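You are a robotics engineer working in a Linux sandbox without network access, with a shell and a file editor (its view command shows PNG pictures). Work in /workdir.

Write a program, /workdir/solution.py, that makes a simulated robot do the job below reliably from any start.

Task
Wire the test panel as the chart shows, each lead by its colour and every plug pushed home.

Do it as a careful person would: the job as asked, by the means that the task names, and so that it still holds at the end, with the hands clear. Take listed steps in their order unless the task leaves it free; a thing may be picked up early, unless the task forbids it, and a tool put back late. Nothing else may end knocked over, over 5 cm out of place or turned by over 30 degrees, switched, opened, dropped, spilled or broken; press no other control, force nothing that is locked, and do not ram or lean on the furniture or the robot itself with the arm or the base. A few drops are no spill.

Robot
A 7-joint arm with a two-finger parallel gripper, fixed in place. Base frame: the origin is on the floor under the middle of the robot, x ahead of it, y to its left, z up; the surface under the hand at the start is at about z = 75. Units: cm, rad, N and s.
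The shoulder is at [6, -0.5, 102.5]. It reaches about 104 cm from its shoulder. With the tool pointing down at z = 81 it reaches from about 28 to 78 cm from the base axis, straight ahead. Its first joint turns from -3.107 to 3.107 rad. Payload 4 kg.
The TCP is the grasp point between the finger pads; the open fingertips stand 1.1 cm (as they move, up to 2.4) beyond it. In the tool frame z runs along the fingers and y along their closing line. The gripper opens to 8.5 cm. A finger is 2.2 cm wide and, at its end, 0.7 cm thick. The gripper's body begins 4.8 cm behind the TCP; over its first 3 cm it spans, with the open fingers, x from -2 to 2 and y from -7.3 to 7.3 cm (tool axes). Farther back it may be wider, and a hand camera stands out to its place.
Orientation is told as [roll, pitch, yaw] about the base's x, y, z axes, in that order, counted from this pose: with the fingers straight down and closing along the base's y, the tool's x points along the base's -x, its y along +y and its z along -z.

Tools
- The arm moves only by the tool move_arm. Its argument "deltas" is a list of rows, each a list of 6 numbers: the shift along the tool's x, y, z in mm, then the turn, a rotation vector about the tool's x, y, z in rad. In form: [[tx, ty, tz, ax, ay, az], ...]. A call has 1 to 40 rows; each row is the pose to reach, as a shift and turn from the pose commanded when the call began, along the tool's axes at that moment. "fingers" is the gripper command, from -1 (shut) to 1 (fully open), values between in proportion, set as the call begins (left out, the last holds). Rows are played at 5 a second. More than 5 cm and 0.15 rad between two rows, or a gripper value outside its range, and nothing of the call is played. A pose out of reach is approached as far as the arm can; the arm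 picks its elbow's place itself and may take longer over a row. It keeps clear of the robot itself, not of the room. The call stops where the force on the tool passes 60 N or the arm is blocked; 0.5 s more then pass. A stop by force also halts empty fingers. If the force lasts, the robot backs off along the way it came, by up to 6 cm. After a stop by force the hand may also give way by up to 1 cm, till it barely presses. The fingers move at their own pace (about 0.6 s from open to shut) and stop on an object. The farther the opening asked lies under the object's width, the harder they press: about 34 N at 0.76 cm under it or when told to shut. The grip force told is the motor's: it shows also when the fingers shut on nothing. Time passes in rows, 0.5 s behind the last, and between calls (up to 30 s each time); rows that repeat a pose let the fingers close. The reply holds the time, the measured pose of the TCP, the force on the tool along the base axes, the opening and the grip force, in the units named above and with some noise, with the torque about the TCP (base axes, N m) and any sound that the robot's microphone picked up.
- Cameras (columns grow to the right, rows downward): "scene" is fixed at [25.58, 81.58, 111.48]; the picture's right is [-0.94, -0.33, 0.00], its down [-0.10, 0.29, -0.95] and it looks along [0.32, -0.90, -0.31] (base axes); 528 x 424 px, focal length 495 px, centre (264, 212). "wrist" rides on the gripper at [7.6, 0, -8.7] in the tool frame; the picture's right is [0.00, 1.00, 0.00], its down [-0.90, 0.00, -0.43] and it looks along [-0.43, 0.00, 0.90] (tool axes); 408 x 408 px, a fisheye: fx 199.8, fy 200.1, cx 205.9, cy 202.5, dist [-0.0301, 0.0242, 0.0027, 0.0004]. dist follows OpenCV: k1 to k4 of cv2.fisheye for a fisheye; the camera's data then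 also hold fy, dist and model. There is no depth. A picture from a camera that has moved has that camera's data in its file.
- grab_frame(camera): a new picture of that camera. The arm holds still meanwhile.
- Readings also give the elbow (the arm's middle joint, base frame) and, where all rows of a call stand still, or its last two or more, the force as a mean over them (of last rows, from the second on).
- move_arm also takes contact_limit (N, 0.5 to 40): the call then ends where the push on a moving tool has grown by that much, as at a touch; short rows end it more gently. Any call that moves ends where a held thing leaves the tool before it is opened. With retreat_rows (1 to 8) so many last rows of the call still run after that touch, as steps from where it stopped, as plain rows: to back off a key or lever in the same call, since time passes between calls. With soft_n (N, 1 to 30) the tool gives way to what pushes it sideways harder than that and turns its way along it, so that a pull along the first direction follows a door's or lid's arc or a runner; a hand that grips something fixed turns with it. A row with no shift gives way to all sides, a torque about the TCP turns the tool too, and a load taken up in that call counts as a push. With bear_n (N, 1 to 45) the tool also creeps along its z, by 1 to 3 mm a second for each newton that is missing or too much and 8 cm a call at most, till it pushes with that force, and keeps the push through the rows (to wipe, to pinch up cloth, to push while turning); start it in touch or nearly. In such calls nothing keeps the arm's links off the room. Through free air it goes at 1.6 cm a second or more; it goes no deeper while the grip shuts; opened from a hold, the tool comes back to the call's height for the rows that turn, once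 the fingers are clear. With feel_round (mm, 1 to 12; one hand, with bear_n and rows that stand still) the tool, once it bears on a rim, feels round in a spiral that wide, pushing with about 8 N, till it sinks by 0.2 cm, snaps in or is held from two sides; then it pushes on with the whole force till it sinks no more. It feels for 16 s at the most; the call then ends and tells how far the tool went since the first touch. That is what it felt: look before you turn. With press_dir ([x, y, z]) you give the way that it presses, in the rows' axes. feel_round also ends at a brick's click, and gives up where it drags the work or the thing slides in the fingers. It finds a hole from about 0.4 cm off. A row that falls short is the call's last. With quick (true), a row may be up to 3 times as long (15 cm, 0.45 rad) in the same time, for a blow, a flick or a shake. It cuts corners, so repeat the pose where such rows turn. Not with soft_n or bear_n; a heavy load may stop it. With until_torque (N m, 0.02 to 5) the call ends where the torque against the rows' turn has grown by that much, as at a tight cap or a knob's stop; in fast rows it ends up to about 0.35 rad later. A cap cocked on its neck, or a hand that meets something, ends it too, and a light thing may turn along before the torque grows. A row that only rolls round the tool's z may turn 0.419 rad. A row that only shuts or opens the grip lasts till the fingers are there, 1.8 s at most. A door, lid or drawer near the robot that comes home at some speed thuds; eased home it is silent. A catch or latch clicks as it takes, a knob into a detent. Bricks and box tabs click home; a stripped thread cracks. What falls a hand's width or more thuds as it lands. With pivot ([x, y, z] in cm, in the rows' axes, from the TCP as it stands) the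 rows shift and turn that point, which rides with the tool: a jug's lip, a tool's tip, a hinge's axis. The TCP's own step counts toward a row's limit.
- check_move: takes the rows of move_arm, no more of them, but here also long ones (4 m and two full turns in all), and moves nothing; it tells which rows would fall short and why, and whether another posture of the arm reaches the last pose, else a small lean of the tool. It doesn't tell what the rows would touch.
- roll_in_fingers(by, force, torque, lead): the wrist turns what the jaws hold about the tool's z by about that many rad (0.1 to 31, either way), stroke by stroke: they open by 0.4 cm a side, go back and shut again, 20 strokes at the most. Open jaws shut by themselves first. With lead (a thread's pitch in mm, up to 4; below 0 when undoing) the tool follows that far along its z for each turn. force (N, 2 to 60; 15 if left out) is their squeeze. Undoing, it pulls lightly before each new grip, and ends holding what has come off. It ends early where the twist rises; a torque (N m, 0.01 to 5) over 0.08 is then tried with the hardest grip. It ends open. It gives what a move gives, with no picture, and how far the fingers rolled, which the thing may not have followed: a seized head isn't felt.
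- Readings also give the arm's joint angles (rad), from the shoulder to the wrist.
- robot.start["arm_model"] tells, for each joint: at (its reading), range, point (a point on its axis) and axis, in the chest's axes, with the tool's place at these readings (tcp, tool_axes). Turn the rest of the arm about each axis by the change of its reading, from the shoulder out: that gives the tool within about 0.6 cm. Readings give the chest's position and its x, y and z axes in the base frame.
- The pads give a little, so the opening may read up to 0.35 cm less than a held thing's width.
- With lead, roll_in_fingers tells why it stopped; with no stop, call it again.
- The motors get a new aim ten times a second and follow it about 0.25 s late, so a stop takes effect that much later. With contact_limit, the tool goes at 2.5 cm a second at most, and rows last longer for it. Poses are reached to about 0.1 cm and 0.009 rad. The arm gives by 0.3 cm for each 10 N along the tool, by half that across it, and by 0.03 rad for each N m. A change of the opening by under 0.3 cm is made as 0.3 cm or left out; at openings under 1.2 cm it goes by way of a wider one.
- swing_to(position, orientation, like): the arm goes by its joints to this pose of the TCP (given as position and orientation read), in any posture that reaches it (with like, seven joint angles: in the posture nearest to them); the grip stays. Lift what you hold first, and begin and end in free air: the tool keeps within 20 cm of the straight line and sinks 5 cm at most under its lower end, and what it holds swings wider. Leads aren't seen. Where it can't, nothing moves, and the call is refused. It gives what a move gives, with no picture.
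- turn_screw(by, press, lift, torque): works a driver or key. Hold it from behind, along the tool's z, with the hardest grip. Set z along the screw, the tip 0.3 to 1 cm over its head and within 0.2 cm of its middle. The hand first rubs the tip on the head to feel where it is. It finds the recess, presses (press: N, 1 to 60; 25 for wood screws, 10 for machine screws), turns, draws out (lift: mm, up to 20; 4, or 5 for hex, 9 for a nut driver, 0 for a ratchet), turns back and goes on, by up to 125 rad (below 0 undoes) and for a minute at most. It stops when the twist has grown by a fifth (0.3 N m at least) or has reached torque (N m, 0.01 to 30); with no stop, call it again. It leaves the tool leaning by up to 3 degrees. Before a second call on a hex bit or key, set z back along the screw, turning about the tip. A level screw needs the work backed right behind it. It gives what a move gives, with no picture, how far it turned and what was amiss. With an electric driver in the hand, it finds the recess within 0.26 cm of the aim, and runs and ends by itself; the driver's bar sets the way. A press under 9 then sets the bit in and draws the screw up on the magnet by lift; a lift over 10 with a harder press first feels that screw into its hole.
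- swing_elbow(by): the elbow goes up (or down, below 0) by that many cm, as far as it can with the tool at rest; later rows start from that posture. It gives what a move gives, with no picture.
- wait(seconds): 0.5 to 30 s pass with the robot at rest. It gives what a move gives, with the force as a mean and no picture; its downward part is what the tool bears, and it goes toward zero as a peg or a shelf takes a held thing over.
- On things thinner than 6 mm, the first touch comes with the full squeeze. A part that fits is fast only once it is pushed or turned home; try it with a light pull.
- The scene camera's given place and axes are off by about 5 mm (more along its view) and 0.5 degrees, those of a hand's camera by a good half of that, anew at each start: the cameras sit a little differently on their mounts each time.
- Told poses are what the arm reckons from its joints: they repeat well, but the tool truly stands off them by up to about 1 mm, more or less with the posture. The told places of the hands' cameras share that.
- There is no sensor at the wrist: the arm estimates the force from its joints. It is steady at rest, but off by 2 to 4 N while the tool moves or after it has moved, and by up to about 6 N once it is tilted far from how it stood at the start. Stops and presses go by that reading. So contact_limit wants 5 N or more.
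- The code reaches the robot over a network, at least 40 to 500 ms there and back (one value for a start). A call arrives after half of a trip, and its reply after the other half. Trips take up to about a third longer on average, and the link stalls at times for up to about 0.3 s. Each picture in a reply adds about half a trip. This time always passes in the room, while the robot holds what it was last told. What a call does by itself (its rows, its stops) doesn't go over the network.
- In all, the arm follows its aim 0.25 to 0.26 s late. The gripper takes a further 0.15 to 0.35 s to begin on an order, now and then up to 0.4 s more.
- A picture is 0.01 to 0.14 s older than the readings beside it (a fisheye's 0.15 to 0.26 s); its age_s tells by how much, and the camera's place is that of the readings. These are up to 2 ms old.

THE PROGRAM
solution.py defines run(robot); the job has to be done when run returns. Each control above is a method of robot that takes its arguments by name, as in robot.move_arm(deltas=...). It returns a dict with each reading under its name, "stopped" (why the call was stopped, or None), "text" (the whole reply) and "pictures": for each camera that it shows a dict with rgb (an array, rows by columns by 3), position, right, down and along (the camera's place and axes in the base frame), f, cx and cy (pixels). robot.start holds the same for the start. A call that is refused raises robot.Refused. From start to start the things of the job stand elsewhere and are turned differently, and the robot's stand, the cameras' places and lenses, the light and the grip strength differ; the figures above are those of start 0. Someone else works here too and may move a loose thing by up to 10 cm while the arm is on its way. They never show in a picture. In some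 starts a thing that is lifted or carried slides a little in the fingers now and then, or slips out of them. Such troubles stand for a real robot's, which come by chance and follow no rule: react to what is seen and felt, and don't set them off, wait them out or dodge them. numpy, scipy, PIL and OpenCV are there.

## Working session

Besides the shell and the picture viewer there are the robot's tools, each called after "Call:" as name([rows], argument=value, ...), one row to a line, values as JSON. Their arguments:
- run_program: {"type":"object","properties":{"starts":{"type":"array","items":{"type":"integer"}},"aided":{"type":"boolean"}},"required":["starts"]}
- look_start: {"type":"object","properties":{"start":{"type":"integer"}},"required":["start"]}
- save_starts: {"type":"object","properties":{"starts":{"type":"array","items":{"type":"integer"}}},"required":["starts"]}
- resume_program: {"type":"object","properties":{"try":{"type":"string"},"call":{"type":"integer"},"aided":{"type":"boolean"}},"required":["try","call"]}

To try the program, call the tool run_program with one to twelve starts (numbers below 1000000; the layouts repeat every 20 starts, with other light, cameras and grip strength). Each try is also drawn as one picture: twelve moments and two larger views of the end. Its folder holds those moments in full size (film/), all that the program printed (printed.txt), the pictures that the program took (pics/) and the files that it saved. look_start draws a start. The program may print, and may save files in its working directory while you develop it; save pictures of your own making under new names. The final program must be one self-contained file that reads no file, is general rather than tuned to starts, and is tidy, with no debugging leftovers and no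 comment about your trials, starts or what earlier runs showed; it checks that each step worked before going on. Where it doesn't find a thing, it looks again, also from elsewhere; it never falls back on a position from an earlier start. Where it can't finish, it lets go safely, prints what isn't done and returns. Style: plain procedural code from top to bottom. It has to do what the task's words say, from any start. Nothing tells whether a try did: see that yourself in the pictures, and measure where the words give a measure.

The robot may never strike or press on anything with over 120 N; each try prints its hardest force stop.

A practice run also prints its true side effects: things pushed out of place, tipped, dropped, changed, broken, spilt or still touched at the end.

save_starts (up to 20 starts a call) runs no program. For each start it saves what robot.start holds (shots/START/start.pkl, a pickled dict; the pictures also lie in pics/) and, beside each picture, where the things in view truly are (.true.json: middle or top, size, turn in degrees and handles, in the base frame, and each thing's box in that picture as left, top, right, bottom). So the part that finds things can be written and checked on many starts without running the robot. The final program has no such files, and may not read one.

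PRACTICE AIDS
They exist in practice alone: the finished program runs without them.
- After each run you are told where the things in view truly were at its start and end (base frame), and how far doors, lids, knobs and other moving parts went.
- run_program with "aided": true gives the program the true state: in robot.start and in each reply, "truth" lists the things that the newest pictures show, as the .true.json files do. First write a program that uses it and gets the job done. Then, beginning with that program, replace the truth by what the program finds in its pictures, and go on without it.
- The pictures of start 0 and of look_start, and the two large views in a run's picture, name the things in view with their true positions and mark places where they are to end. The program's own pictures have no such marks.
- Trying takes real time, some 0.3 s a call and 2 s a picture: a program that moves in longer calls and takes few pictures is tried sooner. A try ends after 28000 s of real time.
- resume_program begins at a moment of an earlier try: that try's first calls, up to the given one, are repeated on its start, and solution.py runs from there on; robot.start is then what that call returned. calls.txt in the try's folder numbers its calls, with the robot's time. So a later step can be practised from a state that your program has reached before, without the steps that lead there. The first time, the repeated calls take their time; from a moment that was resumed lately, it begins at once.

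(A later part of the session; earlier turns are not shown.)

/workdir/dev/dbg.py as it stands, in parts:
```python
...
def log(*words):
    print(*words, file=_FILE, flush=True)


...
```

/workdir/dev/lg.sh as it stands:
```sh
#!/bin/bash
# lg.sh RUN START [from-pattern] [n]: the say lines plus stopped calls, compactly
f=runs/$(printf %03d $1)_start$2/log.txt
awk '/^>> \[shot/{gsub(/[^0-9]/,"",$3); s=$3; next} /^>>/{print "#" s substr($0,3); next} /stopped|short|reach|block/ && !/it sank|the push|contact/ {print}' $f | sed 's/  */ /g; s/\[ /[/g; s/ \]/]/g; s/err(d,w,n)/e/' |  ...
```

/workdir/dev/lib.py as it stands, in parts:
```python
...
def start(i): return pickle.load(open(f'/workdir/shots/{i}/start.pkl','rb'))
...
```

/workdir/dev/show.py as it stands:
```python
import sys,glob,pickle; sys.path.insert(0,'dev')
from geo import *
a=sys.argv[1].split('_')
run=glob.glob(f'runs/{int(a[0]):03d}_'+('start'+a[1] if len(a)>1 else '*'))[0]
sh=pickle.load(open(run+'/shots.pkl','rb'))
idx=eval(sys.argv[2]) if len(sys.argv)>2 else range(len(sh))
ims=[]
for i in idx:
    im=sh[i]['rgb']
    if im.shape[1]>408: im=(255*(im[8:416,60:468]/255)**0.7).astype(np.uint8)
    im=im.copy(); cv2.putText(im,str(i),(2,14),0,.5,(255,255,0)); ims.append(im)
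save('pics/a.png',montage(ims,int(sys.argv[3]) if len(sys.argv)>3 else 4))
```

View /workdir/pics/a.png

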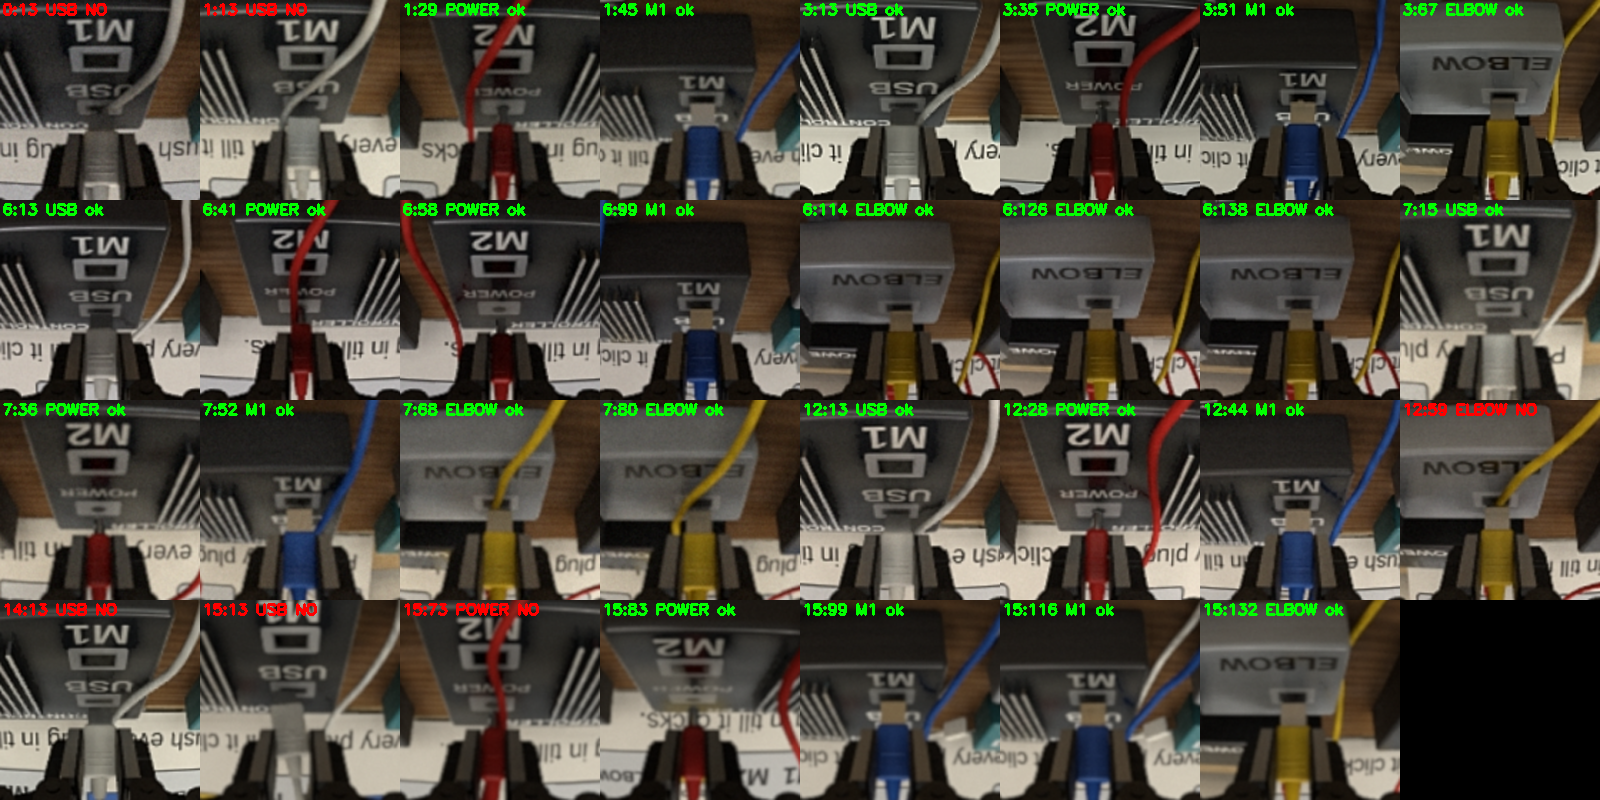

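```bash
cd /workdir; for s in 15 14; do echo "--- $s"; W=120 dev/lg.sh 20 $s | sed -n '/white 1/,/white 3/p' | grep -v "^ t" | cut -c1-125| head -22; done; grep -h "feel\|felt\|sank" runs/020_start{6,12}/log.txt runs/020_start6/calls.txt | sed 's/.*el [0-9.]* //' | cut -c1-200 | head -8; ls runs/020_start6; python3 dev/show.py 20_15 '[14,15,17,18]' 4
```

```text
--- 15
#13 ===== white 1 []
#16 spotted white 0.59 [-12.96 12.32 -3.97]
#18 faces [-11.7 11.6 -3.7] rpy [84. 7. 166.] e [-0.08 -0.07 0.05] yaw -1.6 tilt -2.3 [(5.1, 26, 0.68), (6.8, 58, 0.69),
#18 plans []
#18 plan 1.32 open 2.2 slant 12 up 0.99 stretch 58.16
#19 confirm 0.99 [0.2 0.59 0.]
#19 ===== white 2 []
#21 spotted white 0.53 [-12.71 11.82 -3.97]
#21 spotted white 0.26 [-38.25 -57.75 -3.97]
#23 faces [-38. -57.9 -4.9] rpy [-56. 8. -174.] e [33.67 33.78 56.96] yaw 81.4 tilt -3.1 [(11.7, 30, 0.64), (10.4, 61, 0
#25 faces [-11.7 11.7 -3.7] rpy [85. 8. 166.] e [-0.06 -0.08 0.07] yaw -7.4 tilt -2.6 [(5.1, 26, 0.69), (4.4, 80, 0.7), 
#25 plans []
#25 plan 0.41 open 2.2 slant 25 up 0.99 stretch 64.64
#26 confirm 0.99 [0.27 1.19 -0.]
#26 ===== white 3 []
--- 14
#14 ===== white 1 []
#17 spotted white 0.54 [-14.67 -11.37 -3.97]
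#17 spotted white 0.33 [-7.67 -3.38 -3.97]
#17 spotted white 0.28 [-16.96 -6.57 -3.97]
#19 faces [-15.7 -10.8 -3.7] rpy [91. 2. -20.] e [-0.16 -0.12 0.] yaw -23.0 tilt -1.7 [(10.7, -8, 0.69), (8.4, 46, 0.69)
#19 plans []
#21 faces [-8.5 -2.3 -2.5] rpy [-59. 30. 11.] e [6.82 -0.74 8.8] yaw -15.2 tilt -29.6 [(12.1, -29, 0.46), (11.5, 55, 0.4
#21 plan 1.4 open 2.8 slant 25 up 1.0 stretch 41.12
#22 confirm 0.98 [0.08 0.8 -0.01]
#22 ===== white 2 []
#24 spotted white 0.54 [-14.92 -11.13 -3.97]
#24 spotted white 0.38 [-38. -57.5 -3.97]
#24 spotted white 0.27 [-15.62 -5.12 -3.97]
#24 spotted white 0.27 [-7.67 -2.63 -3.97]
#26 faces [-15.7 -10.8 -3.7] rpy [91. 2. -20.] e [-0.16 -0.11 -0.02] yaw -19.1 tilt -1.9 [(11.1, -9, 0.68), (8.0, 77, 0.
#26 plans []
#28 faces [-38.3 -58.2 -5.1] rpy [125. 13. -167.] e [32.26 -18.66 -36.95] yaw -34.7 tilt -12.6 [(9.3, 31, 0.7), (9.4, 38
#30 faces [-15.3 -4.6 -2.6] rpy [42. -13. 37.] e [4.16 3.68 -3.19] yaw -16.1 tilt -13.5 [(6.6, 32, 0.37), (6.5, 41, 0.4)
#30 plan 1.4 open 2.8 slant 25 up 1.0 stretch 41.18
#31 confirm 0.99 [0.02 0.61 0.01]
#31 ===== white 3 []
snap stopped in row 3: it sank and bears again, or is held from two sides; 
snap stopped in row 3: it sank and bears again, or is held from two sides; 
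snap stopped in row 3: it sank and bears again, or is held from two sides; 
snap stopped in row 3: it sank and bears again, or is held from two sides; 
snap stopped in row 3: it sank and bears again, or is held from two sides; 
snap stopped in row 3: it sank and bears again, or is held from two sides; 
snap stopped in row 3: it sank and bears again, or is held from two sides; 
snap stopped in row 3: it sank and bears again, or is held from two sides; 
calls.txt
events.pkl
film
film.png
jobs.pkl
log.txt
pics
printed.txt
shots.pkl
solution.py
```

View /workdir/pics/a.png

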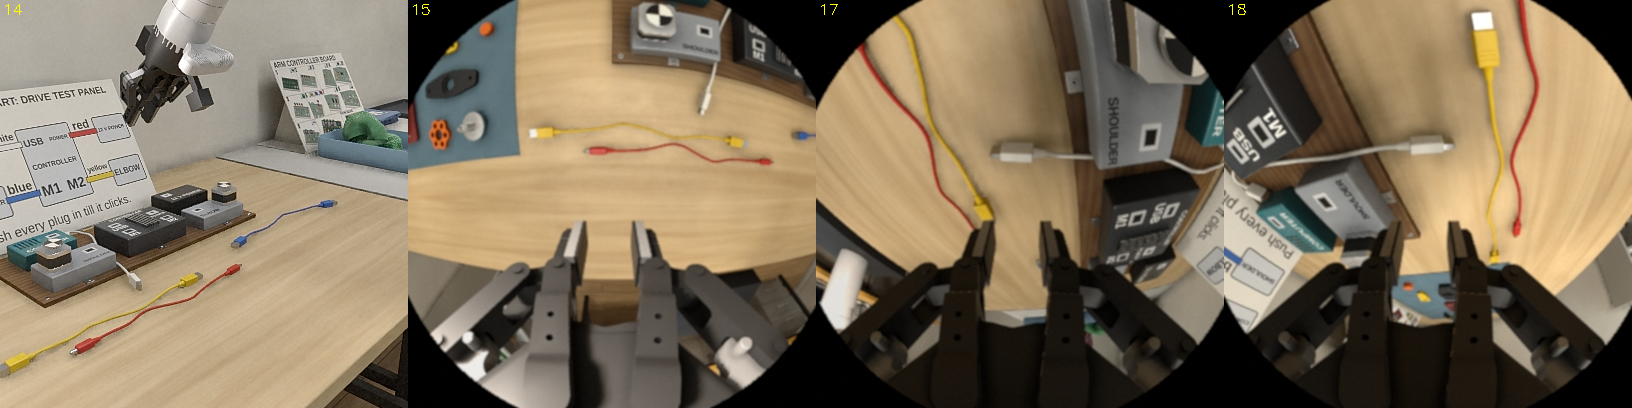

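```bash
cd /workdir; cat > dev/loose.py <<'EOF'
"""loose.py RUN starts: how the loose plug lay after each first insertion"""
import sys,re
for s in sys.argv[2:]:
    t=open(f'runs/{int(sys.argv[1]):03d}_start{s}/log.txt').read(); out=[]
    for m in re.finditer(r'\] (USB|POWER|M1|ELBOW|M2|SHOULDER) in t[^\n]*\n>> ===== \w+ \d+ \[\'(.*?)(?=>> =====|\Z)',t,re.S):
        f=re.search(r'faces \[(.*?)\] rpy \[(.*?)\]',m[2]); p=re.search(r'plans \[([\d.]*)',m[2])
        out.append(m[1][:3]+(' (%d,%d) r%d p%d h%d'%(*[round(float(x)) for x in f[1].split()[:2]],*[float(x) for x in f[2].split()[:2]],float(f[2].split()[2])%360) if f else ' none')+' c'+(p[1] if p and p[1] else '-'))
    print(s,' | '.join(out))
EOF
python3 dev/loose.py 20 0 1 3 6 7 12 14 15; cat dev/t12.py dev/lib.py
```

```text
0 
1 USB (-15,9) r-4 p22 h158 c- | POW (-13,0) r-1 p15 h154 c- | M1 (-16,13) r-3 p2 h161 c-
3 USB (-13,9) r0 p19 h164 c- | POW (-11,3) r2 p25 h145 c- | M1 (-13,9) r-1 p3 h168 c- | ELB (-13,-7) r-24 p2 h169 c-
6 USB (-10,8) r-52 p1 h181 c- | POW (-14,-1) r66 p16 h165 c- | POW (-12,-3) r-4 p-2 h98 c- | M1 (-15,4) r0 p4 h138 c- | ELB (-13,-6) r91 p2 h178 c- | ELB (-14,-6) r91 p2 h173 c- | ELB (-14,-5) r90 p2 h171 c-
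7 USB (-10,8) r-42 p5 h186 c- | POW (-14,1) r1 p20 h178 c- | M1 (-16,8) r-1 p1 h181 c- | ELB (-15,-7) r71 p9 h153 c- | ELB (-13,-9) r43 p15 h162 c-
12 USB (-13,8) r0 p18 h166 c- | POW (-14,0) r-1 p21 h175 c- | M1 (-17,8) r0 p8 h180 c-
14 
15 POW (-13,0) r-1 p18 h173 c- | M1 (-18,12) r-10 p9 h164 c- | M1 (-16,12) r-3 p27 h166 c- | ELB (-13,-8) r1 p4 h169 c-
from lib import *
import builtins
def say(*a): print(*a)
np.set_printoptions(precision=2,suppress=True,linewidth=200)
st=start(0); print(shoulder_place(st), shoulder_place(start(3)))
for s in (0,13,6):
    sh=pickle.load(open(f'../runs/016_start{s}/shots.pkl','rb')); c=sh[10]
    job={'panel':c['panel'],'gains':c['gains'],'table':c['panel']['at'][2]-PANEL_HEIGHT,'shoulder':shoulder_place(start(s)),'seated':set(),'rng':np.random.default_rng(0),'aim':c['pose']}
    job['leads']=read_chart(job,make_view(sh[4],c['mount'])); print(list(job['leads']))
    job['overview']=[make_view(sh[k],c['mount']) for k in (6,7)]
    for col,at,hd,pitch,seat in (('white',(-13.3,9.7),170,10,'USB'),('blue',(-13.3,9.7),172,0,'M1'),('yellow',(-13.3,-7.7),172,0,'ELBOW')):
      for shd in (job['shoulder'],on_panel(job['panel'],[-65.6,-17,23]),on_panel(job['panel'],[-60.5,-29,23])):
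        j=dict(job,shoulder=shd,seated={seat})
        pose=(on_panel(job['panel'],[*at,PLUGS[col]['grip'][2]-PANEL_HEIGHT]),job['panel']['axes']@turn(np.radians(hd)*UP)@turn([0,np.radians(pitch),0]))
        t=time.time(); pl=plan_grip(j,col,pose,(pose[0],np.zeros((121,121))),(50,46,42,38,34)[:4+(col!='white')])
        print(col,[(round(p['cost'],1),round(np.degrees(np.arccos(p['hold'][1][0,0]))),round(p['opening'],1),round(stretch(j,p['tool']),1)) for p in pl[:2]],round(time.time()-t,1))
    t=time.time(); print(plan_rest(job,'white',hold_for(0.4,0.4),None)[0][0],plan_rest(job,'white',hold_for(0.8,0.4),'USB')[0][0],time.time()-t)
    h=hold_for(0.2,0.7); r=plan_rest(job,'white',(h[0],h[1]@turn([np.pi/2,0,0])),None); print(r[0][0],r[0][1][:,2])
    break
import glob,pickle,json,sys,time
from geo import save,montage
for f in sorted(glob.glob('/workdir/parts/p*.py')): exec(compile(open(f).read(),f,'exec'))
def start(i): return pickle.load(open(f'/workdir/shots/{i}/start.pkl','rb'))
def rundir(n): return glob.glob(f'/workdir/runs/{n:03d}_*')[0]
def say(*a): print(*a)
```

```bash
cd /workdir; cat > solution.py <<'EOF'
import numpy as np
def run(robot):
    r=robot.start
    def show(tag,r): print(tag,r['time'],r['position'],r['orientation'],np.round(r['joint angles'],2).tolist(),r['elbow'][2],str(r['stopped'])[:60])
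    show('start',r)
    p0=list(r['position']); q0=list(r['joint angles'])
    def swing(tag,p,o,like):
        try: r=robot.swing_to(position=p,orientation=o,like=like); show(tag,r); return r
        except robot.Refused as e: print(tag,'refused',str(e)[:200])
    q=list(q0); q[4]=2.9; q[5]=-1.3; q[6]=q0[6]+3
    r=swing('flip',p0,r['orientation'],q)
    r=swing('back',p0,robot.start['orientation'],q0)
    r=swing('flip far',[p0[0]-8,p0[1]+10,p0[2]],robot.start['orientation'],q)
    r=swing('back far',p0,[0,0,3.0],[0,0.5,0,1.5,0,1.2,0])
    r=swing('like0',[40,0,100],[0,0,2.0],[0,0.5,0,1.5,0,1.2,0])
    r=swing('lean',[55,0,95],[0,-0.7,0],[0,0.8,0.5,1.8,2.4,0.1,0.2])
    r=swing('lean back',[40,0,100],[0,0,3.1],[0,0.5,0,1.5,0,1.2,0])
EOF
```

```text
(no output)
```

Call:
run_program(starts=[0], aided=true)

```text
start 0: the program ran to its end; ended at 67 s after 7 calls; force stops 0; side effects: none; picture: runs/021_start0/film.png
truly, at the start (base frame, cm): blue lead middle [50.6, -17.6, 75.4]; blue plug middle [51.8, -2.8, 75.6], turned -4.0 degrees; blue plug middle [49.6, -32.4, 75.6], turned -4.0 degrees; yellow lead middle [45.6, 18.5, 75.5]; yellow plug middle [48.7, 32.9, 75.6], turned -8.0 degrees; yellow plug middle [40.8, 4.4, 75.6], turned -21.0 degrees; white lead middle [49.9, -3.6, 75.3]; white plug middle [53.3, 10.7, 75.4], turned -13.0 degrees; white plug middle [46.8, -17.9, 75.4], turned -13.0 degrees; red lead middle [43.5, 20.3, 75.3]; red plug middle [41.7, 34.9, 75.5], turned 6.0 degrees; red plug middle [46.0, 5.9, 75.5], turned 13.0 degrees
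truly, at the end (base frame, cm): blue lead middle [50.6, -17.6, 75.4]; blue plug middle [51.8, -2.8, 75.6], turned -4.0 degrees; blue plug middle [49.6, -32.4, 75.6], turned -4.0 degrees; yellow lead middle [45.6, 18.5, 75.5]; yellow plug middle [48.7, 32.9, 75.6], turned -8.0 degrees; yellow plug middle [40.8, 4.4, 75.6], turned -21.0 degrees; white lead middle [49.9, -3.6, 75.3]; white plug middle [53.3, 10.7, 75.4], turned -13.0 degrees; white plug middle [46.8, -17.9, 75.4], turned -13.0 degrees; red lead middle [43.5, 20.3, 75.3]; red plug middle [41.7, 34.9, 75.5], turned 6.0 degrees; red plug middle [46.0, 5.9, 75.5], turned 13.0 degrees
start 0.0 [50.01, -18.33, 102.49] [0.0, 0.0, 0.002] [0.05, 0.47, 0.72, 1.41, -0.31, 1.37, -2.47] 139.78 None
flip 12.4 [50.0, -18.29, 102.46] [0.0, 0.004, 0.0] [0.03, 0.47, 0.67, 1.41, 2.85, -1.37, 0.65] 139.89 None
back 25.3 [50.05, -18.33, 102.53] [-0.002, 0.003, 0.005] [0.07, 0.48, 0.75, 1.4, -0.32, 1.38, -2.45] 139.59 None
flip far 36.2 [41.98, -8.31, 102.47] [0.002, 0.0, 0.004] [0.37, 0.2, 0.73, 1.76, 3.0, -1.24, 0.4] 143.68 None
back far 45.8 [50.02, -18.35, 102.53] [0.002, 0.0, 2.999] [-0.3, 0.42, 0.15, 1.4, -0.06, 1.33, 0.31] 140.9 None
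like0 50.1 [39.95, -0.02, 100.0] [0.0, -0.002, 2.002] [0.8, 0.17, 0.94, 1.9, -0.15, 1.15, -0.94] 143.91 None
lean 58.9 [54.95, -0.05, 95.0] [0.001, -0.7, 0.0] [-0.09, 0.24, -0.1, 2.24, 2.59, 0.04, 0.56] 143.4 None
lean back 67.2 [39.97, -0.04, 100.05] [0.002, 0.004, 3.098] [-0.24, 0.14, -0.27, 1.87, 0.04, 1.13, -0.09] 144.19 None
```

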